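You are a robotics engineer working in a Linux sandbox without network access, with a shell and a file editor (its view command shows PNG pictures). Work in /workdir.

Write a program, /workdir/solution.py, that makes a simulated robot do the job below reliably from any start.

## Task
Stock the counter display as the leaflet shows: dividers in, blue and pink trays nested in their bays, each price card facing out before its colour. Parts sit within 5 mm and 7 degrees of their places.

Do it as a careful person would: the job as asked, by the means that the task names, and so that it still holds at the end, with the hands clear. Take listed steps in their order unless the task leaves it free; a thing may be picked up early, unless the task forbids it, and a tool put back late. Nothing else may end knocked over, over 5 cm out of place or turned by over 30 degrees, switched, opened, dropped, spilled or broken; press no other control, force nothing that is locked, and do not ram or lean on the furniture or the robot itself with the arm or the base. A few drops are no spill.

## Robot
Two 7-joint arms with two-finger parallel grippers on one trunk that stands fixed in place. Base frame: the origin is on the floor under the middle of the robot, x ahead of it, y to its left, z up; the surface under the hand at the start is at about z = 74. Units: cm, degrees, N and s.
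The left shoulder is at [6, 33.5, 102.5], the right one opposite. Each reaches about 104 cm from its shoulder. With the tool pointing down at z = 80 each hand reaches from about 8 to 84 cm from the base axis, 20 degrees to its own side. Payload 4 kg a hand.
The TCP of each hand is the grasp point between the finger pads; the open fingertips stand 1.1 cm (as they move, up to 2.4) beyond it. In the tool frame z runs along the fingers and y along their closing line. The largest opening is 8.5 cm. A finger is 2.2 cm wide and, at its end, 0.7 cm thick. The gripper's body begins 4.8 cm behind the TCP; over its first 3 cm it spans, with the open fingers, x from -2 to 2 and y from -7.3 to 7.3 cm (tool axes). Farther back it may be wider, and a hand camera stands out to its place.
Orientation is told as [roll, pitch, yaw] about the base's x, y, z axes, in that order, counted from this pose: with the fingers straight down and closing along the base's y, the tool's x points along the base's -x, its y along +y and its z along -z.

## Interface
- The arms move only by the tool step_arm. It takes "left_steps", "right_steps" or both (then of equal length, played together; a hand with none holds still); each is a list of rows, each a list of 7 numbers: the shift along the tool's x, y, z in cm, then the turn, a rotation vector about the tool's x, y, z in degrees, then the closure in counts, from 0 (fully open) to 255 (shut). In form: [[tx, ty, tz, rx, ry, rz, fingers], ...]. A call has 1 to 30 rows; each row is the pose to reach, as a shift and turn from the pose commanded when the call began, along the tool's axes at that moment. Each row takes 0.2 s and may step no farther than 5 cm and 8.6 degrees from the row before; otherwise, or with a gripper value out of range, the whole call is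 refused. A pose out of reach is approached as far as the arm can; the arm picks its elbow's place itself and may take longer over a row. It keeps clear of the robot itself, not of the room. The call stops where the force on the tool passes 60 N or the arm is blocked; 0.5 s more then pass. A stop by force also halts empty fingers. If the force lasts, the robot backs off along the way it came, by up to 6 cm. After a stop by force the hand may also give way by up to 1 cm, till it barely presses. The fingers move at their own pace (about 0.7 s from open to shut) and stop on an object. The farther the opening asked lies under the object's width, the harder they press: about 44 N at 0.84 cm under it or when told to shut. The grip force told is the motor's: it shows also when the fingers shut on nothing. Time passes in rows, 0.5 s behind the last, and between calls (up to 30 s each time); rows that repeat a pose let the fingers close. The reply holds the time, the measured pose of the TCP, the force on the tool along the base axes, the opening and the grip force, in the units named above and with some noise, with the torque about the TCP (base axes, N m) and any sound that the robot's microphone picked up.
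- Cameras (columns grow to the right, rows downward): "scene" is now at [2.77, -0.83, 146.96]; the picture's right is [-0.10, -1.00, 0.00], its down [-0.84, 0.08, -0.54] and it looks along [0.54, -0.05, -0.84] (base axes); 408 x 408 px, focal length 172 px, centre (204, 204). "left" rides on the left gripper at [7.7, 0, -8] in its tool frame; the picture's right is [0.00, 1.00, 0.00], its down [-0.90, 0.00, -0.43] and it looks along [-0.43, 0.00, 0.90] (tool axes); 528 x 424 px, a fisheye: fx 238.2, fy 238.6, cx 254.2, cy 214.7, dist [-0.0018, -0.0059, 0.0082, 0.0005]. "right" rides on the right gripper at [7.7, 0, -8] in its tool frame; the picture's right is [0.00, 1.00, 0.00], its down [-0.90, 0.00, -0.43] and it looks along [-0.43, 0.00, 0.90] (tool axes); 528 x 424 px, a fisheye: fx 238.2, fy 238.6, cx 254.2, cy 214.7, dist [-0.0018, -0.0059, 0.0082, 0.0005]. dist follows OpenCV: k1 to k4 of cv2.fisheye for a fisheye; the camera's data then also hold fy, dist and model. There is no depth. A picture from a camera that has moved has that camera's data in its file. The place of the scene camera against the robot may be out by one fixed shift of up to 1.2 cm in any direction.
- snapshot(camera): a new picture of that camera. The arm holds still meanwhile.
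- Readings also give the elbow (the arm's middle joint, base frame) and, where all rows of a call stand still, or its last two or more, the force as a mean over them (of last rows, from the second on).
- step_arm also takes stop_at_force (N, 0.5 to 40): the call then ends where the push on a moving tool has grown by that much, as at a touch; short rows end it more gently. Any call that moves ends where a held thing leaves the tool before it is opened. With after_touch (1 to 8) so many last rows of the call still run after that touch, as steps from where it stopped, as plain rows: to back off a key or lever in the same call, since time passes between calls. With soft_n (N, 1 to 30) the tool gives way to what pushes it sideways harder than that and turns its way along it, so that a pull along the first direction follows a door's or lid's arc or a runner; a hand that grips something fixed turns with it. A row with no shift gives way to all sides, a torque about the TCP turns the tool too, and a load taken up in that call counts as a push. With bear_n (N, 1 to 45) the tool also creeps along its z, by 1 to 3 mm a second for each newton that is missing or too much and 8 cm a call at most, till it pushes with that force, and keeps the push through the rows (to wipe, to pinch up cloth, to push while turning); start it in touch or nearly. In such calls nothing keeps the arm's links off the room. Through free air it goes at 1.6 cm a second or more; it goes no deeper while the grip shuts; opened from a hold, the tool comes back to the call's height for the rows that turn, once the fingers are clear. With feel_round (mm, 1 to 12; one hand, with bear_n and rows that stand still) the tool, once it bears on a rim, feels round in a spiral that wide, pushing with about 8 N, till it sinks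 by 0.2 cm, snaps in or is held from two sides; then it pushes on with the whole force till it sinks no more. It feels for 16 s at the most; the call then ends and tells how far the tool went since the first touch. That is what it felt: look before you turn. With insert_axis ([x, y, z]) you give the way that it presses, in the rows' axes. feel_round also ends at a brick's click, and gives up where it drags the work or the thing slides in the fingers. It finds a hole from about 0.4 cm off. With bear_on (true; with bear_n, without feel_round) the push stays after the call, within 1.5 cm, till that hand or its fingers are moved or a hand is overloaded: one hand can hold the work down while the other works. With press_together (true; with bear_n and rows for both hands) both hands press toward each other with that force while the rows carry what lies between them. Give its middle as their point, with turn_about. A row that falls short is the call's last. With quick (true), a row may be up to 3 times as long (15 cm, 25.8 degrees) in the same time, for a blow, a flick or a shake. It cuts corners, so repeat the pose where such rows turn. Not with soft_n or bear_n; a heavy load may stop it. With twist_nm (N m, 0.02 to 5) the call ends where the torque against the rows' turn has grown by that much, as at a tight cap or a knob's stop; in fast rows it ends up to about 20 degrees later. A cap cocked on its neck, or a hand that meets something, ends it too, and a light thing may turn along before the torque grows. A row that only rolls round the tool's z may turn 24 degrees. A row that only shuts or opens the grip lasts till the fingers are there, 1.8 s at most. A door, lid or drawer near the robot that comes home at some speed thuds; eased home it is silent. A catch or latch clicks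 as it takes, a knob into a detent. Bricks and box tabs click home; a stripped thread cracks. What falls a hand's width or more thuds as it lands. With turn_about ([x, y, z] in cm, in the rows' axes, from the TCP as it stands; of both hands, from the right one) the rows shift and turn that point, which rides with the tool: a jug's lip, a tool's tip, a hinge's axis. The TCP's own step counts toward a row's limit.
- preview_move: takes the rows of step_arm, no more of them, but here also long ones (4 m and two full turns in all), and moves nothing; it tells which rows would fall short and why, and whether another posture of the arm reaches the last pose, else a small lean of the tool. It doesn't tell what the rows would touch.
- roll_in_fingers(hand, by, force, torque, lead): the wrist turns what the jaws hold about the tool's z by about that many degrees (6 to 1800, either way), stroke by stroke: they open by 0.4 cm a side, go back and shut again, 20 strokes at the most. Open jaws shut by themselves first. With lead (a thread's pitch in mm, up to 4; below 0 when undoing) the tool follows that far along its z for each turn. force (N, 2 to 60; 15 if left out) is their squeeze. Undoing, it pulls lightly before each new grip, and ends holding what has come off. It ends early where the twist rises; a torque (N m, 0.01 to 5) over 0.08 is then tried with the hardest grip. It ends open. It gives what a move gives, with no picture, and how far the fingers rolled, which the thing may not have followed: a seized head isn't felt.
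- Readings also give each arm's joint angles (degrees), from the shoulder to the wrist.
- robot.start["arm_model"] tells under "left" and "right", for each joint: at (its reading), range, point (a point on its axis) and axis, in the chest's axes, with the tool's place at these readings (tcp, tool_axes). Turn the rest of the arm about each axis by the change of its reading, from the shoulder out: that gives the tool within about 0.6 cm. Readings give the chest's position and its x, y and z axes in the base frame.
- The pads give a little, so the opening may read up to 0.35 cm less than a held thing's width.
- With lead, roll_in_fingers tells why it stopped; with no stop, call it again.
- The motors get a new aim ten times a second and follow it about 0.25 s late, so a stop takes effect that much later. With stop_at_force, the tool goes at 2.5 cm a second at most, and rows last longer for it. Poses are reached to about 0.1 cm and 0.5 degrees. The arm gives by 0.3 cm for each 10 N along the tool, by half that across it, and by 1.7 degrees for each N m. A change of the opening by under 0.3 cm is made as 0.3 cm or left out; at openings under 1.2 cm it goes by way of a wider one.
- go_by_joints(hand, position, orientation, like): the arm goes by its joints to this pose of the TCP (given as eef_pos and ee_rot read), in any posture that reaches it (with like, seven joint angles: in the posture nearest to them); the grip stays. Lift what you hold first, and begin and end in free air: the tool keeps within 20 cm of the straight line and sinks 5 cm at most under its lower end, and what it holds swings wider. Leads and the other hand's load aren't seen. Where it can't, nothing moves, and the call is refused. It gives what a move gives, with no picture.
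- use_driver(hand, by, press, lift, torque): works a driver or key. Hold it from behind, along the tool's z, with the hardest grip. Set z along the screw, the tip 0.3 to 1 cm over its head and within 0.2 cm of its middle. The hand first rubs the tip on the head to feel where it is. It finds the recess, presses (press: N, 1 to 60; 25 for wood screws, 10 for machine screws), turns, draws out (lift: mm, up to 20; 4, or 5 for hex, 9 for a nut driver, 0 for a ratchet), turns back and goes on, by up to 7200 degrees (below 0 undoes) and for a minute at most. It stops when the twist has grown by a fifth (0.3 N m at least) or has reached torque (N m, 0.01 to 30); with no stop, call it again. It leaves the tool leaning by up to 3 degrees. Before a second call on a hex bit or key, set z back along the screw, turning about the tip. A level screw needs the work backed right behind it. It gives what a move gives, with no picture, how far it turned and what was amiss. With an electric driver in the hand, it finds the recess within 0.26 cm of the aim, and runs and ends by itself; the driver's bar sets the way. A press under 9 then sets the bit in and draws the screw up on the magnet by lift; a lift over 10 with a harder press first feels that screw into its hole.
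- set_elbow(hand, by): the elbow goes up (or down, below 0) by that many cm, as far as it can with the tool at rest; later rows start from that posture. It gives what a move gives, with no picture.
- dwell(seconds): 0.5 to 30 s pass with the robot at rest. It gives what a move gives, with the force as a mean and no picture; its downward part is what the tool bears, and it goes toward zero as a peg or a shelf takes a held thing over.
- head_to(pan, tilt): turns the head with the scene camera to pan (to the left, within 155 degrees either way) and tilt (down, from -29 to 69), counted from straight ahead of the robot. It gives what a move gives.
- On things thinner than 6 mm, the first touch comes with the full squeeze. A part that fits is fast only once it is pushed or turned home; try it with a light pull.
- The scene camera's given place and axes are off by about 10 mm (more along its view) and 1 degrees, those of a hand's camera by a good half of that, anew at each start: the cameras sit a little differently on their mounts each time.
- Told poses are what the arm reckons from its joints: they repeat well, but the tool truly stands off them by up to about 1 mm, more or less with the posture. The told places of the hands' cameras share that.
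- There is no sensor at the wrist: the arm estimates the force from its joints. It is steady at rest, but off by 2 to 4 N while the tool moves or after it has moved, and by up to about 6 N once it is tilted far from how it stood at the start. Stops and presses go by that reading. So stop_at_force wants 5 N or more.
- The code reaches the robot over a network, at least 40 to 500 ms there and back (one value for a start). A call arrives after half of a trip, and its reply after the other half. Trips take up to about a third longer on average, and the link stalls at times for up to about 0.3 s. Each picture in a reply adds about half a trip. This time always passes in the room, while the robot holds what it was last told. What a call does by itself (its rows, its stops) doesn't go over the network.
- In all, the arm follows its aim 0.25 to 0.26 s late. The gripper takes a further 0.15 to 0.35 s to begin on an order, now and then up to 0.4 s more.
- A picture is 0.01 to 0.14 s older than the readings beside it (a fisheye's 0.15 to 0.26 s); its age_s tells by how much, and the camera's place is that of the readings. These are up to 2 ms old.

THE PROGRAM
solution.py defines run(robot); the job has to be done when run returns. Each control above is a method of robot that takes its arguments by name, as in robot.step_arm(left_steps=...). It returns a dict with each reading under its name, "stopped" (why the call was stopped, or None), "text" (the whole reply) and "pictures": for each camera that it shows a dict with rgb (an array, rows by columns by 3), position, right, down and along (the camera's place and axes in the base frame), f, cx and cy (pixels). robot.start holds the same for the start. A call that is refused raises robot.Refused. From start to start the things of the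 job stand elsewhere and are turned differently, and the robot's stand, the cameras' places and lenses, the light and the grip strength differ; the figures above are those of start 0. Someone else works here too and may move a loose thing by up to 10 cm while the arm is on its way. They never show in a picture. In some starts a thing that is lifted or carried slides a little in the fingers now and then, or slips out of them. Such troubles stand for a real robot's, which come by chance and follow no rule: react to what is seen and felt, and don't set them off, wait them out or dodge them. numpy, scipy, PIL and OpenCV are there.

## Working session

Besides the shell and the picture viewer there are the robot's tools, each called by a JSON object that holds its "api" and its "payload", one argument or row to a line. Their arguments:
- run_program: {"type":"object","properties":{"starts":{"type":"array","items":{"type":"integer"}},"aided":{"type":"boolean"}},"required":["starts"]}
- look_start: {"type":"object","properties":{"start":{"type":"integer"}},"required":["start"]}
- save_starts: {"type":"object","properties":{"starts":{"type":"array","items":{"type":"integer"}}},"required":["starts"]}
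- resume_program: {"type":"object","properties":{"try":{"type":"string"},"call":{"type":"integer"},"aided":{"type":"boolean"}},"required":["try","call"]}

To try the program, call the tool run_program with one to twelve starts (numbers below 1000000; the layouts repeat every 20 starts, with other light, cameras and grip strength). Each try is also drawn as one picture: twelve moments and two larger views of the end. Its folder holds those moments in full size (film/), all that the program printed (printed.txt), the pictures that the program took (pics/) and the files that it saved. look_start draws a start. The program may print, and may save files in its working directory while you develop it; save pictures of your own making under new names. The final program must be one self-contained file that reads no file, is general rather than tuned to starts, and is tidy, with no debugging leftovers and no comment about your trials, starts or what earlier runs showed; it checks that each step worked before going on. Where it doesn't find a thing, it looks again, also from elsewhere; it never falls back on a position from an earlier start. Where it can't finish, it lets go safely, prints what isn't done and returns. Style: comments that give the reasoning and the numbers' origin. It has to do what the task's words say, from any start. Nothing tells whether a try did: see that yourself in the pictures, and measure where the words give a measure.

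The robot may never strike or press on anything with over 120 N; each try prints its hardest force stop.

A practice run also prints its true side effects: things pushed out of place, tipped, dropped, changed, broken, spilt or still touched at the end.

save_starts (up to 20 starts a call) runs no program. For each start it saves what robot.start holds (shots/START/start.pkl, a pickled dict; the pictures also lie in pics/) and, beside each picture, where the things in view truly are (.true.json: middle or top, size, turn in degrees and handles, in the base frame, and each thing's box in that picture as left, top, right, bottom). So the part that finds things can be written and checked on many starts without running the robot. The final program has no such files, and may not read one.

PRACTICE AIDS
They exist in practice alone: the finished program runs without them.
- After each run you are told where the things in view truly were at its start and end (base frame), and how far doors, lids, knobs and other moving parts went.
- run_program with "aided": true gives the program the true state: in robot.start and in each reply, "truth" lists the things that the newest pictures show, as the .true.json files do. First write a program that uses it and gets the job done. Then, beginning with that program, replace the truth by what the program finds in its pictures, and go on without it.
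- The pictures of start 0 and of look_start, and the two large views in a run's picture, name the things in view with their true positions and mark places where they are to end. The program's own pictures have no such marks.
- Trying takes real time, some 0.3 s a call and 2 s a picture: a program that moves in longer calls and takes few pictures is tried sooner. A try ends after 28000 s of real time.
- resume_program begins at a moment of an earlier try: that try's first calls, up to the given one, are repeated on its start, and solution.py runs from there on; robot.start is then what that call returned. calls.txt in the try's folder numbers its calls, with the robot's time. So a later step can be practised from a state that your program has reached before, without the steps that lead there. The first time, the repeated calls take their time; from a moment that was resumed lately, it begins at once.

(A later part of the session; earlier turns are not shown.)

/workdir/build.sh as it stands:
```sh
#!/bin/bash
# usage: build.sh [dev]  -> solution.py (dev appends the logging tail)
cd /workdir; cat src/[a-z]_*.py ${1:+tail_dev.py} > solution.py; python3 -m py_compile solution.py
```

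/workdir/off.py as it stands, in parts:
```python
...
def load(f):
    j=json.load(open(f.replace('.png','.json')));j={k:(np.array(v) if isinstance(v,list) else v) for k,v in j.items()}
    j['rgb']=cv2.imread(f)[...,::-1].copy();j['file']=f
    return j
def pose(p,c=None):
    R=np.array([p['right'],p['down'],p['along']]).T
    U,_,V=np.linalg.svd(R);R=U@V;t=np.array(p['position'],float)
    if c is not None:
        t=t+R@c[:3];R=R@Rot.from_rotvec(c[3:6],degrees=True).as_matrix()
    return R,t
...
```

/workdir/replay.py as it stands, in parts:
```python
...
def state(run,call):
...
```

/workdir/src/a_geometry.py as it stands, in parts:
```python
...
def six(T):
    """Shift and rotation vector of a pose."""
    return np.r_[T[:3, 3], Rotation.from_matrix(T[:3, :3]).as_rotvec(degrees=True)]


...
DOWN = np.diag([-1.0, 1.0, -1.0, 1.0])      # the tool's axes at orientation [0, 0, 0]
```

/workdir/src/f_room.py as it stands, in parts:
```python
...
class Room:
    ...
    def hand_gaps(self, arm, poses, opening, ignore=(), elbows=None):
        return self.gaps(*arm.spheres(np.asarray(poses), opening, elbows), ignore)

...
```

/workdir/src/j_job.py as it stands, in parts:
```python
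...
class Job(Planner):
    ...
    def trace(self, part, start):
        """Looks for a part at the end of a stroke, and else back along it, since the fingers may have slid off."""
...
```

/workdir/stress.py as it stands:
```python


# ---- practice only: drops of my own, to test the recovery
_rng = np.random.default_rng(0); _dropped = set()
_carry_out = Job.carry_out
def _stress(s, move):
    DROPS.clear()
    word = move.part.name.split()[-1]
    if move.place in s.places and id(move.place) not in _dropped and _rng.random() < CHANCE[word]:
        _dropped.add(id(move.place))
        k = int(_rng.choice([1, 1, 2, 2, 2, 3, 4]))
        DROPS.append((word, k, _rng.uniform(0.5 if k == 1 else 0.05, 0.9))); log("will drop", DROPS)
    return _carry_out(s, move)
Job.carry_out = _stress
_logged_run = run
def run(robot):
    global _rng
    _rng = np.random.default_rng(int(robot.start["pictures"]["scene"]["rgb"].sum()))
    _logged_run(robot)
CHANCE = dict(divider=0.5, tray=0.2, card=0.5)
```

{"api": "resume_program", "payload": {
  "try": "054_start607",
  "call": 448
}}

```text
start 607: the program ran to its end; ended at 1041 s after 71 calls; force stops 0; side effects: none; picture: runs/055_start607/film.png
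truly, at the start (base frame, cm): shelf divider middle [22.2, -2.4, 76.5], turned 75.0 degrees; shelf divider middle [28.7, -14.9, 76.5], turned -89.0 degrees; shelf divider middle [34.2, -20.8, 76.5], turned -92.0 degrees; snack tray middle [61.0, 6.0, 75.9], turned -104.0 degrees; snack tray middle [42.5, -61.0, 75.9], turned 81.0 degrees; snack tray middle [37.9, 23.3, 75.9], turned 5.0 degrees; snack tray middle [50.0, -40.7, 75.9], turned -79.0 degrees; snack tray middle [35.8, 5.7, 75.9], turned -97.0 degrees; snack tray middle [31.1, -40.9, 75.9], turned -90.0 degrees; snack tray middle [66.1, 25.2, 75.9], turned -102.0 degrees; price card middle [62.0, -56.1, 77.1], turned -77.0 degrees; price card middle [57.1, -57.2, 77.1], turned -77.0 degrees; counter display middle [47.7, -17.0, 79.0], turned -90.0 degrees; leaflet middle [79.5, -26.5, 87.3], turned -89.0 degrees; ticket block middle [59.5, -56.6, 75.0], turned -77.0 degrees
truly, at the end (base frame, cm): shelf divider middle [48.1, -29.8, 78.7], turned 0.0 degrees; shelf divider middle [48.0, -17.0, 78.7], turned 180.0 degrees; shelf divider middle [48.0, -4.2, 78.7], turned -180.0 degrees; snack tray middle [48.1, -10.6, 78.7], turned -90.0 degrees; snack tray middle [48.1, -10.6, 79.2], turned 90.0 degrees; snack tray middle [48.1, -10.6, 78.1], turned -90.0 degrees; snack tray middle [50.0, -40.7, 75.9], turned -79.0 degrees; snack tray middle [48.0, -23.4, 78.1], turned 90.0 degrees; snack tray middle [31.1, -40.9, 75.9], turned -90.0 degrees; snack tray middle [48.0, -23.5, 78.7], turned -90.0 degrees; price card middle [62.0, -56.1, 77.1], turned -77.0 degrees; price card middle [57.1, -57.2, 77.1], turned -77.0 degrees; ticket block middle [59.5, -56.6, 75.0], turned -77.0 degrees
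filled 8
```

```bash
cd /workdir; cut -c1-170 runs/055_start607/log.txt | head -14; python3 mkexp.py 054_start609 791 '[]' 1
```

```text
451   914      unwound right [-47.   9.   4.  91.  -1.  80. 111.] [ 30.01 -62.01 107.98] None
452   914        preview left hand would fall short: row 4, 5 (row 4: the arm would meet the other arm; short by 2.5 cm and 1.0 degrees; no clear posture r
453   914        preview left hand would fall short: row 5, 6 (row 5: the arm would meet the other arm; short by 9.2 cm and 5.0 degrees; no clear posture r
454   914        preview left hand would fall short: row 6 (row 6: the arm would meet the other arm; short by 9.5 cm and 5.0 degrees; no clear posture reac
455   914        preview left hand would fall short: row 6, 7 (row 6: the arm would meet the other arm; short by 7.1 cm and 3.0 degrees; no clear posture r
456   914        preview left hand would fall short: row 6 (row 6: the arm would meet the other arm; short by 16.5 cm and 5.0 degrees; no clear posture rea
457   914        preview left hand would fall short: row 6, 7 (row 6: the arm would meet the other arm; short by 9.9 cm and 4.0 degrees; no clear posture r
457   914    not workable False left [ 31.07 -40.87] 8
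459   914  choose (pink tray[ 66.19  25.2   74.01  -0.4    0.09 168.32], left, 23, place[ 0.  -6.4  2.8], 9.96)
463   924    refit pink tray[ 66.14  25.13  74.04  -0.53  -0.07 168.38] 1 share 0.97 
467   931    shift True off [-0.06  0.05 -0.09  0.01 -0.1   0.02] z 6.91 open 0.4 j [  8.  31.  -7. 118.  78.  14.  13.]
472   946    shift True off [-0.02 -0.03 -0.   -0.26 -0.02  0.11] z 9.79 open 0.4 j [ 66.  58. -22.  54.  48.  81.  -4.]
474   946    held: [-0.19  0.01  0.12 -2.1  -0.56  0.86] D [-0.04 -0.   -0.02  0.  ] share 0.92/0.79 fits 1  
475   949    shift True off [ 0.01  0.04 -0.    0.14 -0.15 -0.04] z 8.57 open 0.4 j [ 65.  59. -20.  55.  50.  78.  -5.]
```

{"api": "resume_program", "payload": {
  "try": "054_start609",
  "call": 791
}}

```text
start 609: the program ran to its end; ended at 1809 s after 82 calls; force stops 0; side effects: none; picture: runs/056_start609/film.png
truly, at the start (base frame, cm): shelf divider middle [38.9, -15.4, 76.5], turned -93.0 degrees; shelf divider middle [44.7, -6.1, 76.5], turned -93.0 degrees; shelf divider middle [49.0, -6.9, 76.5], turned -92.0 degrees; snack tray middle [69.8, 19.7, 75.9], turned 173.0 degrees; snack tray middle [45.3, -50.0, 75.9], turned -27.0 degrees; snack tray middle [51.9, 39.7, 75.9], turned 116.0 degrees; snack tray middle [72.9, -31.4, 75.9], turned -96.0 degrees; snack tray middle [43.1, 16.5, 75.9], turned -11.0 degrees; snack tray middle [51.3, -33.5, 75.9], turned -88.0 degrees; snack tray middle [83.1, 41.5, 75.9], turned 22.0 degrees; price card middle [63.7, -47.4, 77.1], turned -119.0 degrees; price card middle [59.4, -44.9, 77.1], turned -119.0 degrees; counter display middle [62.7, -7.0, 79.0], turned -90.0 degrees; ticket block middle [61.6, -46.1, 75.0], turned -119.0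 degrees
truly, at the end (base frame, cm): shelf divider middle [62.9, 5.8, 78.7], turned 180.0 degrees; shelf divider middle [63.1, -19.7, 78.7], turned 0.0 degrees; shelf divider middle [63.0, -6.9, 78.7], turned 180.0 degrees; snack tray middle [62.9, -0.6, 79.2], turned -90.0 degrees; snack tray middle [62.9, -0.6, 78.7], turned 90.0 degrees; snack tray middle [63.0, -0.6, 79.8], turned -90.0 degrees; snack tray middle [63.0, -13.3, 78.1], turned -90.0 degrees; snack tray middle [63.0, -13.2, 79.2], turned 90.0 degrees; snack tray middle [63.0, -13.3, 78.7], turned 90.0 degrees; price card middle [53.1, -0.5, 76.9], turned -90.0 degrees; price card middle [52.9, -13.4, 76.9], turned -90.0 degrees
filled 12
```

```bash
cd /workdir && grep -v "^.\{10\} *refit\|not workable" runs/056_start609/log.txt | cut -c1-170 | head -60; cp -r src old/src_056
```

```text
792  1613  recover place[-10.06  -6.4    0.6 ]
792  1613    free_hand
793  1615      shift True off [ 0.05 -0.06 -0.02 -0.2  -0.1  -0.1 ] z 6.98 open 0.16 j [ 29.  67. -57.  46.  50.  86.  24.]
793  1615      set_down [36.75 57.91 74.2 ]
798  1628        unwound left [-35.  -6.  -9. 106.  -1.  80.  87.] [ 30.03  44.02 107.99] None
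798  1628      set_down RAISED NoWay('no clear way for the left hand')
798  1628      set_down [42.94 41.09 73.97]
801  1634        shift True off [-0.09 -0.06 -0.02 -0.32  0.15 -0.09] z 6.98 open 0.16 j [-25.  25. -17. 114.  11.  42.  92.]
802  1636        shift True off [-0.09 -0.02 -0.02  0.18  0.15 -0.09] z 3.16 open 0.16 j [-23.  29. -15. 117.  13.  36.  89.]
803  1640          !! stopped in row 19 (left hand): the force on the tool changed by as much as was asked; the  [] 
803  1640        shift False off [-0.05  0.04  0.23  0.18  0.15 -0.09] z 0.06 open 0.16 j [-22.  33. -13. 118.  15.  30.  87.]
807  1647    review [42.9  41.12 77.09]
831  1714        faces_out True
831  1714        head_lead 0.75
831  1714      located pink card [42.86 41.12 76.43] up [-0.03  0.    1.  ] 
835  1720  choose (pink card[42.79 41.13 74.14  0.26  1.69 -0.28], left, 45, place[-10.06  -6.4    0.6 ], 4.35)
842  1732    shift True off [-0.04 -0.08 -0.03  0.   -0.   -0.  ] z 6.97 open 0.16 j [-22.  25. -14. 113.   9.  44.  94.]
845  1738    shift True off [ 0.05  0.05 -0.07  0.12  0.02 -0.17] z 6.88 open 0.16 j [ 33.  35.  -4.  99. -24.  37. -18.]
850  1746    held: [-0.03 -0.    0.1   0.   -0.11 -0.  ] D [-0.01 -0.01  0.01  0.03] share 0.80/0.77 fits 2  
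854  1760    shift True off [ 0.01  0.01 -0.02 -0.01 -0.25  0.11] z 6.93 open 0.16 j [ 42.  55. -12.  53.  10.  72.  38.]
855  1762    shift True off [ 0.07 -0.02 -0.02 -0.01 -0.25  0.07] z 4.14 open 0.16 j [ 41.  59. -12.  50.  10.  72.  40.]
856  1762    held: [-0.    0.02 -0.   -0.    0.    0.  ] D [-0.01 -0.    0.02  0.02] share 0.98/0.89 fits 1  
856  1762    short 0.0
857  1764    shift True off [ 0.02  0.01 -0.05 -0.01 -0.25  0.05] z 3.74 open 0.16 j [ 40.  60. -12.  49.  10.  72.  40.]
858  1769      !! stopped in row 20 (left hand): the force on the tool changed by as much as was asked; the  [] 
858  1769    shift False off [ 0.04 -0.02  0.23  0.09  0.25  0.05] z 0.67 open 0.16 j [ 40.  62. -12.  50.  11.  69.  40.]
869  1797      seated: [-0.04 -0.04  0.08 -0.05  0.13 -0.18] D [ 0.   -0.05 -0.04 -0.06] share 0.94/0.82 fits 1  est [-10.09  -6.4    0.72]
869  1797      faces_out True
869  1797    filled [0.12 0.18]
869  1797  free_hand
873  1809  cpu 29.331582049
```

```bash
cd /workdir && ./build.sh dev && cat stress.py >> solution.py && python3 -m py_compile solution.py
```

```text
(no output)
```

{"api": "run_program", "payload": {
  "starts": [612,613,614,615]
}}

```text
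start 612: the program ran to its end; ended at 1300 s after 605 calls; force stops 0; side effects: none; picture: runs/057_start612/film.png
truly, at the start (base frame, cm): shelf divider middle [32.0, -8.5, 76.5], turned -93.0 degrees; shelf divider middle [39.2, -8.0, 76.5], turned -95.0 degrees; shelf divider middle [43.6, -12.0, 76.5], turned -90.0 degrees; snack tray middle [74.7, 12.3, 75.9], turned -77.0 degrees; snack tray middle [48.7, -60.5, 75.9], turned 47.0 degrees; snack tray middle [47.3, 29.6, 75.9], turned 19.0 degrees; snack tray middle [64.8, -37.0, 75.9], turned 91.0 degrees; snack tray middle [51.6, 11.5, 75.9], turned -73.0 degrees; snack tray middle [43.8, -34.2, 75.9], turned -85.0 degrees; snack tray middle [74.0, 29.9, 75.9], turned 82.0 degrees; price card middle [68.4, -50.9, 77.1], turned -103.0 degrees; price card middle [63.5, -49.7, 77.1], turned -103.0 degrees; counter display middle [57.7, -12.0, 79.0], turned -90.0 degrees; ticket block middle [66.0, -50.3, 75.0], turned -103.0 degrees
truly, at the end (base frame, cm): shelf divider middle [58.0, -24.8, 78.7], turned 180.0 degrees; shelf divider middle [58.1, 0.8, 78.7], turned 180.0 degrees; shelf divider middle [58.1, -12.0, 78.7], turned 0.0 degrees; snack tray middle [58.1, -5.7, 78.7], turned -90.0 degrees; snack tray middle [58.1, -5.7, 79.2], turned 90.0 degrees; snack tray middle [58.1, -5.7, 78.1], turned 90.0 degrees; snack tray middle [58.1, -5.7, 79.8], turned 90.0 degrees; snack tray middle [57.9, -18.4, 78.1], turned -91.0 degrees; snack tray middle [57.9, -18.4, 78.7], turned -91.0 degrees; snack tray middle [57.9, -18.4, 79.2], turned 90.0 degrees; price card middle [47.9, -5.5, 76.9], turned -90.0 degrees; price card middle [48.0, -18.3, 76.9], turned -90.0 degrees
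the divider slipped out of the fingers; looking again
the divider slipped out of the fingers; looking again
the pink tray slipped out of the fingers; looking again
The display is stocked.

start 613: the program ran to its end; ended at 2473 s after 1060 calls; force stops 1, the hardest at 65 N; side effects: none; picture: runs/057_start613/film.png
truly, at the start (base frame, cm): shelf divider middle [29.7, -1.5, 76.5], turned -85.0 degrees; shelf divider middle [37.8, -1.9, 76.5], turned -104.0 degrees; shelf divider middle [70.0, 2.4, 76.5], turned 72.0 degrees; snack tray middle [60.1, 24.9, 75.9], turned -85.0 degrees; snack tray middle [41.2, -44.4, 75.9], turned -138.0 degrees; snack tray middle [34.9, 46.3, 75.9], turned -51.0 degrees; snack tray middle [64.4, -25.2, 75.9], turned -93.0 degrees; snack tray middle [32.8, 20.4, 75.9], turned 176.0 degrees; snack tray middle [32.6, -23.1, 75.9], turned 15.0 degrees; snack tray middle [57.8, 42.9, 75.9], turned 105.0 degrees; price card middle [67.1, -41.4, 77.1], turned -105.0 degrees; price card middle [62.3, -40.1, 77.1], turned -105.0 degrees; counter display middle [52.7, -2.0, 79.0], turned -90.0 degrees; leaflet middle [85.9, -3.4, 87.3], turned -89.0 degrees; ticket block middle [64.7, -40.7, 75.0], turned -105.0 degrees
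truly, at the end (base frame, cm): shelf divider middle [53.1, -2.0, 78.7], turned 180.0 degrees; shelf divider middle [53.1, -14.8, 78.7], turned 180.0 degrees; shelf divider middle [69.2, 10.9, 74.5], turned 75.0 degrees; snack tray middle [60.1, 24.9, 75.9], turned -85.0 degrees; snack tray middle [41.2, -44.4, 75.9], turned -138.0 degrees; snack tray middle [34.9, 46.3, 75.9], turned -51.0 degrees; snack tray middle [64.4, -25.2, 75.9], turned -93.0 degrees; snack tray middle [32.8, 20.4, 75.9], turned 176.0 degrees; snack tray middle [32.6, -23.1, 75.9], turned 15.0 degrees; snack tray middle [57.8, 42.9, 75.9], turned 105.0 degrees; price card middle [67.1, -41.4, 77.1], turned -105.0 degrees; price card middle [62.3, -40.1, 77.1], turned -105.0 degrees
the divider slipped out of the fingers; looking again
the divider slipped out of the fingers; looking again
the right hand did not get through; looking again
the divider slipped out of the fingers; looking again
Stopping: no divider could be put in
Not done: divider, blue tray, pink tray, blue tray, pink tray, blue tray, pink tray, blue tray, blue card, pink card

start 614: the program ran to its end; ended at 1569 s after 741 calls; force stops 0; side effects: none; picture: runs/057_start614/film.png
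truly, at the start (base frame, cm): shelf divider middle [33.3, -16.2, 76.5], turned -96.0 degrees; shelf divider middle [38.8, -8.1, 76.5], turned -95.0 degrees; shelf divider middle [44.0, -12.7, 76.5], turned -94.0 degrees; snack tray middle [64.4, 12.1, 75.9], turned -91.0 degrees; snack tray middle [47.6, -53.9, 75.9], turned 19.0 degrees; snack tray middle [40.5, 28.3, 75.9], turned -85.0 degrees; snack tray middle [70.3, -37.7, 75.9], turned -83.0 degrees; snack tray middle [45.9, 11.5, 75.9], turned -88.0 degrees; snack tray middle [46.5, -36.0, 75.9], turned -104.0 degrees; snack tray middle [59.9, 30.4, 75.9], turned -130.0 degrees; price card middle [69.3, -51.7, 77.1], turned -106.0 degrees; price card middle [64.5, -50.3, 77.1], turned -106.0 degrees; counter display middle [57.7, -12.0, 79.0], turned -90.0 degrees; ticket block middle [66.9, -51.0, 75.0], turned -106.0 degrees
truly, at the end (base frame, cm): shelf divider middle [58.1, 0.7, 78.7], turned 1.0 degrees; shelf divider middle [58.4, -12.1, 78.7], turned 1.0 degrees; shelf divider middle [58.7, -24.9, 78.7], turned 1.0 degrees; snack tray middle [58.2, -5.7, 78.7], turned -89.0 degrees; snack tray middle [58.2, -5.7, 79.2], turned 91.0 degrees; snack tray middle [58.2, -5.8, 78.1], turned -89.0 degrees; snack tray middle [58.2, -5.8, 79.8], turned -89.0 degrees; snack tray middle [58.4, -18.5, 78.1], turned -89.0 degrees; snack tray middle [58.4, -18.5, 78.7], turned -89.0 degrees; snack tray middle [58.4, -18.5, 79.2], turned -89.0 degrees; price card middle [48.1, -5.8, 76.9], turned -89.0 degrees; price card middle [48.4, -18.8, 76.9], turned -89.0 degrees
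the divider slipped out of the fingers; looking again
the pink tray slipped out of the fingers; looking again
the blue tray slipped out of the fingers; looking again
the blue card slipped out of the fingers; looking again
the pink card slipped out of the fingers; looking again
The display is stocked.

start 615: the program ran to its end; ended at 1099 s after 571 calls; force stops 0; side effects: none; picture: runs/057_start615/film.png
truly, at the start (base frame, cm): shelf divider middle [28.9, -17.0, 76.5], turned 82.0 degrees; shelf divider middle [33.8, -7.0, 76.5], turned -90.0 degrees; shelf divider middle [38.3, -11.4, 76.5], turned 94.0 degrees; snack tray middle [64.6, 17.1, 75.9], turned -105.0 degrees; snack tray middle [41.1, -49.2, 75.9], turned 1.0 degrees; snack tray middle [41.2, 35.2, 75.9], turned 74.0 degrees; snack tray middle [72.2, -36.9, 75.9], turned -17.0 degrees; snack tray middle [39.4, 17.8, 75.9], turned -64.0 degrees; snack tray middle [41.6, -30.2, 75.9], turned -87.0 degrees; snack tray middle [68.5, 36.4, 75.9], turned -143.0 degrees; price card middle [59.9, -41.4, 77.1], turned -84.0 degrees; price card middle [54.9, -41.9, 77.1], turned -84.0 degrees; counter display middle [52.7, -7.0, 79.0], turned -90.0 degrees; ticket block middle [57.4, -41.7, 75.0], turned -84.0 degrees; leaflet middle [86.0, -0.3, 87.3], turned -90.0 degrees
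truly, at the end (base frame, cm): shelf divider middle [53.0, 5.8, 78.7], turned 180.0 degrees; shelf divider middle [53.1, -7.0, 78.7], turned 0.0 degrees; shelf divider middle [53.0, -19.8, 78.7], turned -180.0 degrees; snack tray middle [53.0, -0.6, 78.7], turned -90.0 degrees; snack tray middle [53.0, -0.6, 79.2], turned 90.0 degrees; snack tray middle [52.9, -0.6, 78.1], turned -90.0 degrees; snack tray middle [53.0, -0.6, 79.8], turned -90.0 degrees; snack tray middle [53.0, -13.4, 78.1], turned 90.0 degrees; snack tray middle [53.0, -13.4, 78.7], turned 90.0 degrees; snack tray middle [53.1, -13.4, 79.2], turned 90.0 degrees; price card middle [42.9, -0.5, 76.9], turned -90.0 degrees; price card middle [43.0, -13.4, 76.9], turned -90.0 degrees; ticket block middle [57.4, -41.7, 75.0], turned -84.0 degrees
the pink tray is not where it was; looking again
the pink tray slipped out of the fingers; looking again
the blue tray slipped out of the fingers; looking again
The display is stocked.
```

```bash
cd /workdir && grep -v "^.\{10\} *refit\|not workable" runs/057_start613/log.txt | grep "choose\|RAISED\|located\|!!\|pushed\|will drop\|filled" | cut -c1-190 | head -80
```

```text
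 80   148  choose (divider[29.65 -1.43 74.12 -0.25 -0.23 94.77], right, 0, place[  0.  -12.8   2.2], 4.04)
 80   148  will drop [('divider', 1, 0.885781058156109)]
 88   168      !! INJECTED drop [] time: 167.7 | left_eef_pos: [30.04, 43.97, 108.07] | left_ee_rot: [-0.1, 0.1, 120.1] | left_contact_force: [-0.9, 0.6, -1.8] | left_mean force: [-0.89, 0.6
 88   168    shift_part RAISED Trouble('the divider slipped out of the fingers')
 88   168  carry_out RAISED Trouble('the divider slipped out of the fingers')
105   209  choose (divider[37.77 -1.87 74.11  0.1   0.06 76.1 ], right, 25, place[  0.  -12.8   2.2], 4.14)
129   250    filled [0.07 0.31]
133   256  choose (divider[29.32 -1.17 74.09  0.14  0.01 93.21], left, 0, place[0.  0.  2.2], 4.35)
133   256  will drop [('divider', 2, 0.7925617935186376)]
144   280    !! INJECTED drop [] time: 279.9 | left_eef_pos: [50.43, -1.92, 85.5] | left_ee_rot: [-0.1, -0.1, -0.1] | left_contact_force: [0.1, 0.1, 0.4] | left_mean force: [0.11, 0.13, 0.36
144   280  carry_out RAISED Trouble('the divider slipped out of the fingers')
170   361      NOT located divider [52.94 -1.96 78.82] up [0. 0. 1.] 
202   424      !! stopped in row 26 (right hand): the force on the tool passed its limit at 65 N (the readin [] time: 423.7 | left_eef_pos: [30.13, 43.98, 107.93] | left_ee_rot: [0.3, -0.1, 
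202   424    review RAISED Trouble('the right hand did not get through')
202   424  recover RAISED Trouble('the right hand did not get through')
227   485      located divider [49.91 -1.67 79.56] up [-0.08  0.02  1.  ] 
231   498  choose (divider[49.71 -1.64 77.07  0.86  4.65  3.38], right, 25, place[0.  0.  2.2], 5.85)
251   532      !! stopped in row 12 (right hand): the force on the tool changed by as much as was asked; the [] 
255   536    filled [0.08 0.28]
260   544  choose (divider[69.95  2.43 74.1  -0.07 -0.03 71.52], left, 10, place[ 0.  12.8  2.2], 7.55)
260   544  will drop [('divider', 1, 0.5224749933437618)]
269   564      !! INJECTED drop [] time: 564.5 | left_eef_pos: [70.95, 5.17, 85.44] | left_ee_rot: [-0.4, 0.0, 71.5] | left_contact_force: [-0.5, 0.7, -0.6] | left_mean force: [-0.47, 0.76, 
269   564    shift_part RAISED Trouble('the divider slipped out of the fingers')
269   564  carry_out RAISED Trouble('the divider slipped out of the fingers')
271   568      !!  ['left hand out of reach, approached as far as the arm can: row 4 (row 4: joint 4 at its end (1 is at the shoulder); short by 1.9 cm and 0.0 degrees)'] time: 568.2 | left_
294   623      located divider [67.69  3.3  74.68] up [-0.   -0.99 -0.14] 
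297   630  choose stroke (divider[ 70.09   2.72  75.04 -81.76 -64.44  55.85], left, [67.38  3.37 77.14], [69.38  6.84 77.14]) yaw 167 -> 167
304   654  pushed [69.51  6.79 87.54] [ 20.  63. -10.  33.   9.  84. -12.]
317   679  choose stroke (divider[ 72.13   6.22  74.98 -78.75 -62.41  57.28], left, [69.4   6.87 77.25], [69.4  10.87 77.25]) yaw 167 -> 167
324   703  pushed [69.43 10.83 87.45] [17. 60. -9. 40.  8. 81. -9.]
337   728  choose stroke (divider[ 71.94  10.14  74.9  -78.19 -62.25  57.34], left, [69.21 10.79 77.19], [69.21  6.79 77.19]) yaw 167 -> 167
340   739    !! stopped in row 18 (left hand): the force on the tool changed by as much as was asked; the  [] 
344   752  pushed [69.32  6.81 87.43] [ 21.  63.  -5.  33.   4.  84. -11.]
357   776  choose stroke (divider[ 71.99   6.24  74.84 -77.5  -61.4   58.11], left, [69.26  6.89 77.18], [69.26 10.89 77.18]) yaw 167 -> 167
364   800  pushed [69.35 10.84 87.59] [18. 59. -4. 41.  4. 80. -7.]
377   825  choose stroke (divider[ 71.93  10.26  75.02 -75.73 -60.26  58.74], left, [69.2  10.9  77.46], [69.2   6.9  77.46]) yaw 167 -> 167
384   849  pushed [69.19  6.97 87.47] [ 22.  63.  -3.  34.   2.  84. -10.]
397   873  choose stroke (divider[ 71.83   6.4   74.92 -78.01 -61.9   57.87], left, [69.1   7.04 77.23], [69.1  11.04 77.23]) yaw 167 -> 167
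404   897  pushed [69.17 10.95 87.42] [19. 59. -1. 42.  1. 79. -6.]
417   921  choose stroke (divider[ 71.75  10.26  74.9  -78.36 -62.25  57.63], left, [69.02 10.9  77.19], [69.02  6.9  77.19]) yaw 167 -> 167
424   945  pushed [69.02  6.94 87.58] [22. 62.  0. 35. -0. 83. -9.]
437   969  choose stroke (divider[ 71.7    6.38  74.92 -78.71 -62.77  57.58], left, [68.97  7.01 77.18], [68.97 11.01 77.18]) yaw 167 -> 167
444   993  pushed [69.05 11.03 87.49] [19. 59.  0. 42. -0. 79. -6.]
457  1017  choose stroke (divider[ 71.59  10.33  74.9  -78.9  -62.98  57.55], left, [68.86 10.96 77.15], [68.86  6.96 77.15]) yaw 167 -> 167
464  1041  pushed [68.92  6.97 87.53] [22. 62.  0. 36. -0. 83. -9.]
477  1066  choose stroke (divider[ 71.64   6.35  74.94 -78.57 -61.8   57.25], left, [68.92  7.01 77.23], [68.92 11.01 77.23]) yaw 166 -> 166
484  1090  pushed [69.06 11.   87.46] [19. 59.  0. 42. -0. 79. -5.]
497  1114  choose stroke (divider[ 71.64  10.21  74.87 -77.95 -61.69  57.46], left, [68.91 10.87 77.19], [68.91  6.87 77.19]) yaw 166 -> 166
504  1138  pushed [69.02  6.85 87.51] [23. 62.  1. 35. -1. 84. -8.]
517  1162  choose stroke (divider[ 71.52   6.27  74.94 -78.81 -61.85  57.17], left, [68.8   6.94 77.22], [68.8  10.94 77.22]) yaw 166 -> 166
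524  1186  pushed [68.88 10.85 87.57] [19. 58.  0. 43. -0. 79. -5.]
537  1210  choose stroke (divider[ 71.38  10.25  74.88 -78.63 -61.96  57.45], left, [68.65 10.91 77.17], [68.65  6.91 77.17]) yaw 166 -> 166
544  1234  pushed [68.76  6.96 87.4 ] [23. 61.  1. 37. -1. 82. -9.]
557  1258  choose stroke (divider[ 71.39   6.31  74.83 -78.22 -61.41  57.58], left, [68.66  6.97 77.15], [68.66 10.97 77.15]) yaw 166 -> 166
564  1282  pushed [68.65 10.89 87.56] [20. 58.  1. 43. -0. 79. -5.]
577  1306  choose stroke (divider[ 71.28  10.34  74.9  -78.7  -61.75  57.29], left, [68.56 11.01 77.19], [70.56 14.47 77.19]) yaw 166 -> 166
584  1330  pushed [70.55 14.48 87.62] [16. 59.  0. 40. -0. 80. -2.]
597  1355  choose stroke (divider[ 73.07  13.84  74.9  -78.67 -61.89  57.42], left, [70.35 14.5  77.19], [68.35 11.03 77.19]) yaw 166 -> 166
604  1378  pushed [68.4  11.05 87.57] [20. 57.  1. 45. -1. 78. -5.]
617  1403  choose stroke (divider[ 71.02  10.58  75.03 -74.55 -58.48  59.31], left, [68.31 11.25 77.57], [70.31 14.71 77.57]) yaw 166 -> 166
624  1427  pushed [70.29 14.67 87.53] [16. 59.  0. 41. -1. 80. -2.]
637  1452  choose stroke (divider[ 72.98  14.02  74.96 -78.76 -62.09  57.37], left, [70.25 14.67 77.24], [68.25 11.21 77.24]) yaw 166 -> 166
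644  1475  pushed [68.38 11.28 87.42] [20. 57.  1. 45. -1. 77. -5.]
657  1500  choose stroke (divider[ 71.02  10.7   75.02 -79.27 -62.05  56.95], left, [68.29 11.37 77.28], [70.29 14.83 77.28]) yaw 166 -> 166
664  1524  pushed [70.38 14.76 87.54] [16. 59.  0. 42. -1. 80. -2.]
677  1548  choose stroke (divider[ 73.02  14.05  74.81 -78.38 -61.74  57.26], left, [70.29 14.71 77.11], [70.29 18.71 77.11]) yaw 166 -> 166
684  1572  pushed [70.4  18.64 87.65] [13. 57.  1. 46. -0. 77.  1.]
698  1597  choose stroke (divider[ 72.94  17.87  74.97 -80.45 -63.72  56.42], left, [70.22 18.52 77.14], [70.22 14.52 77.14]) yaw 167 -> 167
705  1621  pushed [70.37 14.61 87.47] [ 19.  59.  12.  42. -10.  80.   2.]
718  1645  choose stroke (divider[ 72.95  13.87  75.   -79.01 -62.33  57.15], left, [70.23 14.53 77.26], [70.23 18.53 77.26]) yaw 166 -> 166
725  1669  pushed [70.27 18.49 87.5 ] [ 17.  57.  11.  46. -10.  78.   5.]
739  1695  choose stroke (divider[ 72.85  17.78  74.98 -79.59 -62.85  56.99], left, [70.13 18.43 77.21], [70.13 14.43 77.21]) yaw 167 -> 167
746  1719  pushed [70.22 14.46 87.56] [18. 59.  5. 42. -4. 80. -1.]
759  1743  choose stroke (divider[ 72.87  13.85  75.   -79.14 -62.15  57.05], left, [70.15 14.51 77.26], [68.15 11.05 77.26]) yaw 166 -> 166
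766  1767  pushed [68.22 11.09 87.58] [21. 57.  5. 46. -4. 77. -4.]
779  1792  choose stroke (divider[ 70.81  10.48  74.97 -78.74 -60.85  56.71], left, [68.1  11.19 77.28], [70.1  14.66 77.28]) yaw 165 -> 165
786  1816  pushed [70.23 14.6  87.54] [17. 58.  4. 42. -3. 79.  0.]
799  1841  choose stroke (divider[ 72.55  13.96  75.08 -74.74 -58.35  58.49], left, [69.84 14.65 77.61], [69.84 10.65 77.61]) yaw 166 -> 166
806  1865  pushed [69.81 10.66 87.54] [20. 61.  4. 38. -4. 82. -3.]
819  1890  choose stroke (divider[ 72.35   9.97  74.85 -78.24 -60.58  56.96], left, [69.63 10.68 77.19], [69.63 14.68 77.19]) yaw 165 -> 165
```

View /workdir/runs/057_start613/film.png

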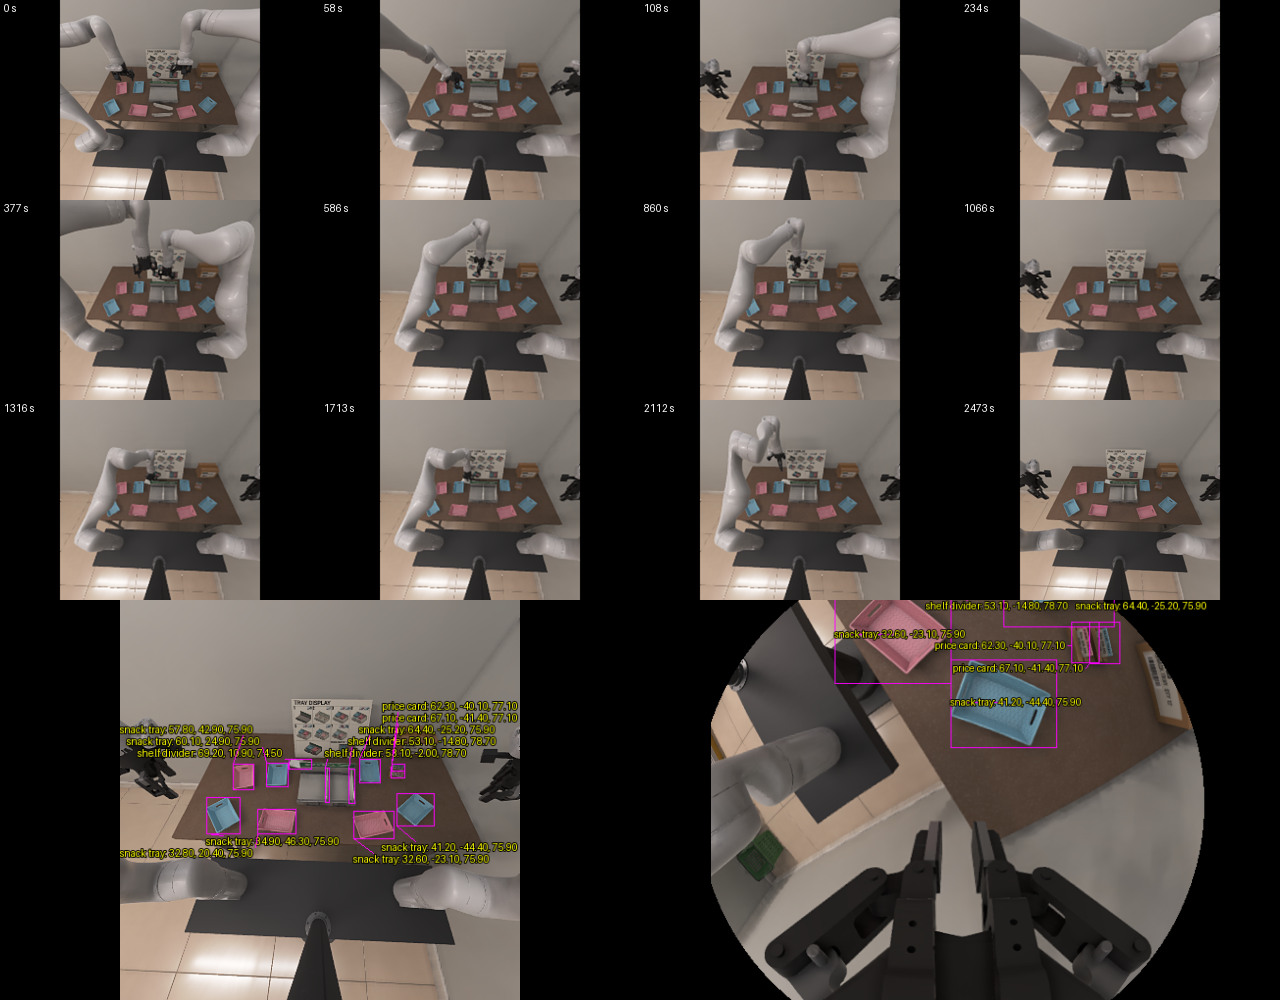

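```bash
cd /workdir && awk '$1>=144 && $1<=228' runs/057_start613/log.txt | grep -v "^.\{10\} *refit" | cut -c1-900 | head -30; python3 - <<'E'
import pickle,numpy as np
t=pickle.load(open('runs/057_start613/trace.pkl','rb'))
for c,n,r in t:
    if 170<c<206: print(c,n,r['left_eef_pos'],'|',r['right_eef_pos'],r['right_ee_rot'],r['right_joint angles'],r['right_contact_force'])
E
```

```text
144   280    !! INJECTED drop [] time: 279.9 | left_eef_pos: [50.43, -1.92, 85.5] | left_ee_rot: [-0.1, -0.1, -0.1] | left_contact_force: [0.1, 0.1, 0.4] | left_mean force: [0.11, 0.13, 0.36] | left_moment: [-0.04, -0.03, -0.05] | left_opening: 0.0 | left_gripper_force: 30.5 | left_joint angles: [13.3, 55.6, -52.6, 75.1, 44.1, 70.1, 112.1] | left_elbow: [39.69, 25.91, 126.69] | right_eef_pos: [30.09, -46.9, 108.13] | right_ee_rot: [-0.1, -0.2, -119.9] | right_contact_force: [0.3, 3.5, 0.0] | right_mean force: [0.35, 3.53, -0.06] | right_moment: [-0.4, 0.13, 0.1] | right_opening: 1.78 | right_gripper_force: 0.1 | right_joint angles: [-3.5, -5.4, 23.9, 104.7, 2.4, 80.3, 87.0] | right_elbow: [2.29, -33.4, 144.4] | left joints allow a turn about the tool's z of: [70.0, -350.0] | chest position: [0.0, 0.01, 102.48] | chest axes: [[1.0, 0.0, 0.0], [0.0, 1.0, 0.0], [0.0, 0.0, 1.0]] | head pan, 
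144   280  carry_out RAISED Trouble('the divider slipped out of the fingers')
144   280  recover place[0.  0.  2.2]
144   280    free_hand
147   289    unwound left [-30.  -6.  -4. 106.  -1.  80.  86.] [ 29.99  44.05 108.06] None
147   289    review [52.94 -1.96 78.82]
170   361      NOT located divider [52.94 -1.96 78.82] up [0. 0. 1.] 
170   361      overview ((45, 10, 200), (68, 18, 120), (45, 55, 90), (28, 32, 40))
202   424      !! stopped in row 26 (right hand): the force on the tool passed its limit at 65 N (the readin [] time: 423.7 | left_eef_pos: [30.13, 43.98, 107.93] | left_ee_rot: [0.3, -0.1, 120.0] | left_contact_force: [0.5, 1.9, -2.1] | left_moment: [-0.23, 0.1, -0.22] | left_opening: 8.5 | left_gripper_force: 0.2 | left_joint angles: [-55.5, -6.1, -26.8, 105.2, -2.7, 80.4, 89.2] | left_elbow: [2.8, 29.42, 144.29] | right_eef_pos: [24.0, -65.82, 92.52] | right_ee_rot: [6.4, 8.5, 104.6] | right_contact_force: [1.4, 2.2, 1.4] | right_moment: [-0.03, 0.29, 0.1] | right_opening: 8.5 | right_gripper_force: 0.0 | right_joint angles: [-22.8, 15.8, 38.6, 117.3, -2.0, 43.8, -14.7] | right_elbow: [16.58, -38.19, 142.91] | right joints allow a turn about the tool's z of: [230.0, -270.0] | chest position: [0.05, 0.01, 102.48] | chest axes: [[1.0, -0.0009, -0.0007], [0.0009, 1.0, -0.0003], [0.0007, 
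202   424    review RAISED Trouble('the right hand did not get through')
202   424  recover RAISED Trouble('the right hand did not get through')
202   424  recover place[0.  0.  2.2]
202   424    free_hand
204   430    review [52.94 -1.96 78.82]
227   485      located divider [49.91 -1.67 79.56] up [-0.08  0.02  1.  ] 
172 step_arm [45.11, 10.0, 107.79] | [55.67, -3.66, 94.1] [0.1, -0.2, 163.1] [33.4, 41.1, 6.0, 65.9, -4.1, 73.4, -44.6] [0.6, 0.3, -1.4]
175 step_arm [64.93, 18.89, 107.82] | [55.67, -3.65, 94.11] [0.1, -0.2, 163.1] [33.4, 41.1, 6.0, 65.8, -4.1, 73.4, -44.6] [1.7, -0.1, -0.9]
177 set_elbow [64.91, 18.85, 107.86] | [55.66, -3.66, 94.1] [0.1, -0.2, 163.1] [33.4, 41.1, 6.0, 65.9, -4.1, 73.4, -44.6] [2.3, -0.2, -0.5]
179 step_arm [44.99, 54.96, 108.02] | [55.66, -3.65, 94.1] [0.1, -0.2, 163.1] [33.4, 41.1, 6.0, 65.9, -4.1, 73.4, -44.6] [1.6, 0.1, 0.5]
182 step_arm [28.02, 31.92, 107.98] | [55.66, -3.65, 94.1] [0.1, -0.2, 163.1] [33.4, 41.1, 6.0, 65.9, -4.1, 73.4, -44.6] [-0.3, -0.2, 1.2]
185 step_arm [28.03, 31.93, 107.98] | [44.98, -9.97, 108.02] [-0.1, 0.1, 160.1] [34.9, 19.3, 6.6, 76.7, -2.2, 84.1, -48.3] [0.7, -0.2, -0.1]
188 step_arm [28.03, 31.93, 107.98] | [64.83, -18.83, 107.94] [-0.2, 0.0, -120.0] [11.6, 45.6, -6.2, 32.0, 4.4, 102.7, 44.9] [0.4, 1.2, 0.4]
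191 step_arm [28.03, 31.93, 107.98] | [44.98, -54.93, 108.08] [0.1, 0.1, -90.1] [-35.4, 19.0, -8.4, 77.2, 2.6, 84.0, 117.1] [-0.1, 1.4, -1.0]
194 step_arm [28.03, 31.93, 107.98] | [27.88, -32.02, 108.03] [0.0, -0.1, -40.0] [-25.1, -13.3, -20.1, 110.5, -4.5, 81.9, 146.1] [2.8, -1.7, 0.2]
197 step_arm [30.01, 43.98, 108.02] | [27.9, -32.02, 108.03] [0.0, -0.1, -40.0] [-25.1, -13.2, -20.1, 110.4, -4.5, 81.9, 146.1] [2.4, -1.2, 0.1]
199 step_arm [30.0, 43.97, 108.02] | [24.43, -61.55, 92.9] [-0.1, -0.1, -111.8] [-52.4, 12.8, 5.8, 115.9, -1.5, 51.4, 127.2] [1.3, -0.4, 0.7]
202 step_arm [30.13, 43.98, 107.93] | [24.0, -65.82, 92.52] [6.4, 8.5, 104.6] [-22.8, 15.8, 38.6, 117.3, -2.0, 43.8, -14.7] [1.4, 2.2, 1.4]
204 step_arm [29.99, 43.97, 108.03] | [29.92, -48.0, 109.28] [-0.9, 3.8, -121.1] [-17.2, -3.8, 17.8, 101.6, -2.6, 83.2, 94.3] [1.6, -0.5, -0.2]
```

```bash
cd /workdir && cat src/c_models.py; sed -n '195,204p' runs/057_start613/calls.txt; ls runs/057_start613/pics | sed -n '55,75p' | tr '\n' ' '
```

```text
# ---------------------------------------------------------------- the things (sizes measured in close-up pictures)

DECK, RAIL = 2.2, 3.4       # heights of the display's deck and of its slotted rails
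SLOTS = (-12.8, 0.0, 12.8)
BAYS = {"blue": 6.4, "pink": -6.4}      # the leaflet has blue on the left, as seen from the front
CHANNEL_X, CHANNEL_FLOOR, CHANNEL_TOP = -10.06, 0.6, 2.76       # where the cards stand
NEST = 0.6                  # rise from one nested tray to the next


def display_shape():
    """Origin under the middle of the deck, x toward the header."""
    wall, rail, channel = (165, 163, 158), (105, 105, 108), (75, 75, 78)
    width = (-14.5, 14.5)
    header = box((9.6, 9.85), width, (0, 10), wall)
    solids = [box((-9.6, 9.6), width, (0, DECK), TINTS["grey"]), box((-9.85, -9.6), width, (0, RAIL), wall), header,
              box((9.58, 9.6), (-14.3, 14.3), (7.1, 9.9), TINTS["green"])]
    ends = [-14.5, *(y + side * 0.35 for y in SLOTS for side in (-1, 1)), 14.5]
    solids += [box(xs, ys, (DECK, RAIL), rail) for xs in ((-9.6, -8.5), (8.5, 9.6)) for ys in zip(ends[::2], ends[1::2])]
    for y in BAYS.values():
        solids.append(box((-10.45, -9.85), (y - 2.5, y + 2.5), (0.2, 1.03), channel))
        for side in (-1, 1):
            solids += [box((-10.3, -9.85), (y + side * 3.13, y + side * 3.31), (0.2, CHANNEL_TOP), channel),
                       box((-10.45, -10.3), (y + side * 2.5, y + side * 3.31), (0.2, CHANNEL_TOP), channel)]
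    return Shape(solids, 0.6, [box((-10.45, 9.85), width, (0, RAIL), wall), header])


def divider_shape():
    """Origin under the middle of the foot, x along the plate."""
    outline = (9.45, 0), (9.45, 4), (9.15, 4.7), (8.45, 5)
    plate = Solid([(side * x, y, z) for side in (-1, 1) for y in (-0.15, 0.15) for x, z in outline], (205, 203, 198))
    return Shape([plate, box((-7.5, 7.5), (-0.9, 0.9), (0, 0.2), (170, 168, 162))], 0.45)


def tray_shape(tint):
    """Origin under the middle of the floor, x along the tray. The walls slope by 28 degrees up to a bead."""
    colour = np.array(TINTS[tint])
    solids = [box((-5.8, 5.8), (-3.36, 3.36), (0, 0.15), colour)]
    ring = [(1, 1), (-1, 1), (-1, -1), (1, -1)]
    for pair in zip(ring, ring[1:] + ring[:1]):
        solids += [Solid([(sx * (x - d), sy * (y - d), z) for sx, sy in pair for d in (0, 0.2)
                          for x, y, z in ((5.8, 3.36, 0), (7.7, 5.2, 3.6))], colour),
                   Solid([(sx * (7.75 - d), sy * (5.25 - d), z) for sx, sy in pair for d in (0, 0.3) for z in (3.4, 3.7)],
                         1.1 * colour)]
    outline = (5.8, 3.36, 0), (7.8, 5.3, 3.4), (7.8, 5.3, 3.7)
    return Shape(solids, 0.6, [Solid([(sx * x, sy * y, z) for sx, sy in ring for x, y, z in outline], colour)])


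def card_shape(tint):
    """Origin in the middle of the lower edge; the printed face looks along -x and is cream below a coloured band."""
    body = box((-0.08, 0.08), (-2.85, 2.85), (0, 4.6), 1.1 * np.array(TINTS[tint]))
    return Shape([body], 0.25, paint=[box((-0.09, -0.08), (-2.85, 2.85), (0, 3.24), (230, 218, 195))])


def block_shape():
    """The wooden stand of the cards, with two slots across x."""
    wood, width = TINTS["wood"], (-3.75, 3.75)
    ribs = [box((x + side * 0.16, x + side * 1.35), width, (0.8, 2), wood) for x in (-2.5, 2.5) for side in (-1, 1)]
    return Shape([box((-3.85, 3.85), width, (0, 0.8), wood), *ribs], 0.5, [box((-3.85, 3.85), width, (0, 2), wood)])


def table_shape():
    """The table, which stands in a corner of the room. Origin at the top's free corner, at the front left."""
    top, floor = ((0, 70), (-140, 0)), box((-200, 70), (-140, 200), (-75, -74), (190, 165, 145))
    walls = [box((-60, 90), (-170, -138), (0, 99), UNKNOWN), box((72, 90), (-170, 30), (0, 99), UNKNOWN)]
    return Shape([box(*top, (-2.5, -0.1), TINTS["table"])], 2.0, [box(*top, (-74, 0), UNKNOWN), *walls], [floor, *walls])


DISPLAY, BLOCK, TOP = display_shape(), block_shape(), table_shape()
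LEAFLET = Shape([Solid([(x + d, y, z) for d in (0, 0.3) for y in (-21, 21) for x, z in ((-4, 0), (9.7, 26.4))],
                       (190, 186, 175))], 1.0)      # an A3 board that leans back by 28 degrees
CARTON = Shape([box((-7.5, 7.5), (-15, 9.5), (0, 13), UNKNOWN)], 3.0)       # oversize: it is only placed by its colour
STAND = Shape([box((-10, 15.5), (-45.5, 45.5), (70, 74), (60, 60, 65))], 50.0)      # the plate that bears the arms


def gripper_shape(opening):
    """What the gripper hides from its own camera, in the tool frame. The tips draw back as the fingers open."""
    inner, tip = opening / 2, np.interp(opening, (0, 4, 8.5), (2.5, 2.3, 1.3))
    solids = [box((-3.8, 3.8), (-3.8, 3.8), (-9, -6.0), UNKNOWN)]
    for side in (-1, 1):
        pad = [(inner - 0.1, tip), (inner + 0.9, tip), (inner + 1.5, tip - 0.7), (inner + 1.5, tip - 4), (inner - 0.1, tip - 4)]
        links = [(inner, tip - 3.9), (inner + 3.1, tip - 4.1), (7.0, -6.8), (1, -8), (0.5 * inner, tip - 6.5)]
        solids += [Solid([(x, side * y, z) for x in (-half, half) for y, z in outline], UNKNOWN)
                   for outline, half in ((pad, 1.2), (links, 1.5))]
    return Shape(solids, 3.0)
195 405.2 s snapshot
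196 409.1 s preview_move
197 412.9 s step_arm
198 413.1 s preview_move
199 416.7 s step_arm
200 416.8 s snapshot
201 418.0 s preview_move
202 423.7 s step_arm
203 423.9 s preview_move
204 429.8 s step_arm
```

```bash
cd /workdir && cat > t89.py <<'E'
from replay import *
import glob
def toolof(r,a):
    T=pose(r[a+'_eef_pos']);T[:3,:3]=Rotation.from_euler('xyz',r[a+'_ee_rot'],degrees=True).as_matrix();return T@DOWN
run='057_start613';job=state(run,202);print(six(job.top.T))
t=pickle.load(open(f'runs/{run}/trace.pkl','rb'))
for c,n,r in t:
    if c in(199,202): print(c,job.hand_gaps(job.arms[1],[toolof(r,'right')],8.5),job.hand_gaps(job.arms[1],[toolof(r,'right')],8.5,[job.top]))
# clearance from the fixtures at every picture of the ordinary tries
out=[]
for f in sorted(glob.glob('runs/0[345][0-9]_start[46]*/states.pkl')):
    run=f.split('/')[1];S=pickle.load(open(f,'rb'));job=state(run,min(S));t=pickle.load(open(f'runs/{run}/trace.pkl','rb'))
    job.bodies=[b for b in job.bodies if b.name in('table','leaflet','carton','stand')]
    for c,n,r in t:
        for arm in job.arms:
            if r[arm.name+'_opening']>8:
                g=job.hand_gaps(arm,[toolof(r,arm.name)],8.5)[0]
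                if g<2.5:
                    keep=job.bodies;G={}
                    for b in keep: job.bodies=[b];G[b.name]=job.hand_gaps(arm,[toolof(r,arm.name)],8.5)[0]
                    job.bodies=keep;out.append((round(g,1),run,arm.name,min(G,key=G.get),tuple(np.round(r[arm.name+'_eef_pos'])),c<min(S)))
out=sorted(set(out));print(len(out))
for o in out[:45]: print(*o[:4],*map(int,o[4]),o[5])
E
python3 t89.py
```

```text
[24.186 67.897 74.078  0.001  0.    -0.07 ]
199 [1.862] [15.181]
202 [-4.406] [16.258]
5
-4.4 057_start613 right table 24 -66 93 False
-1.3 054_start610 right table 53 -61 96 False
-1.2 054_start610 right table 53 -61 96 False
-0.7 054_start610 right table 53 -60 96 False
1.9 057_start613 right table 24 -62 93 False
```

View /workdir/runs/057_start613/pics/200_right.png

```text
The path /workdir/runs/057_start613/pics/200_right.png does not exist. Please provide a valid path.
```

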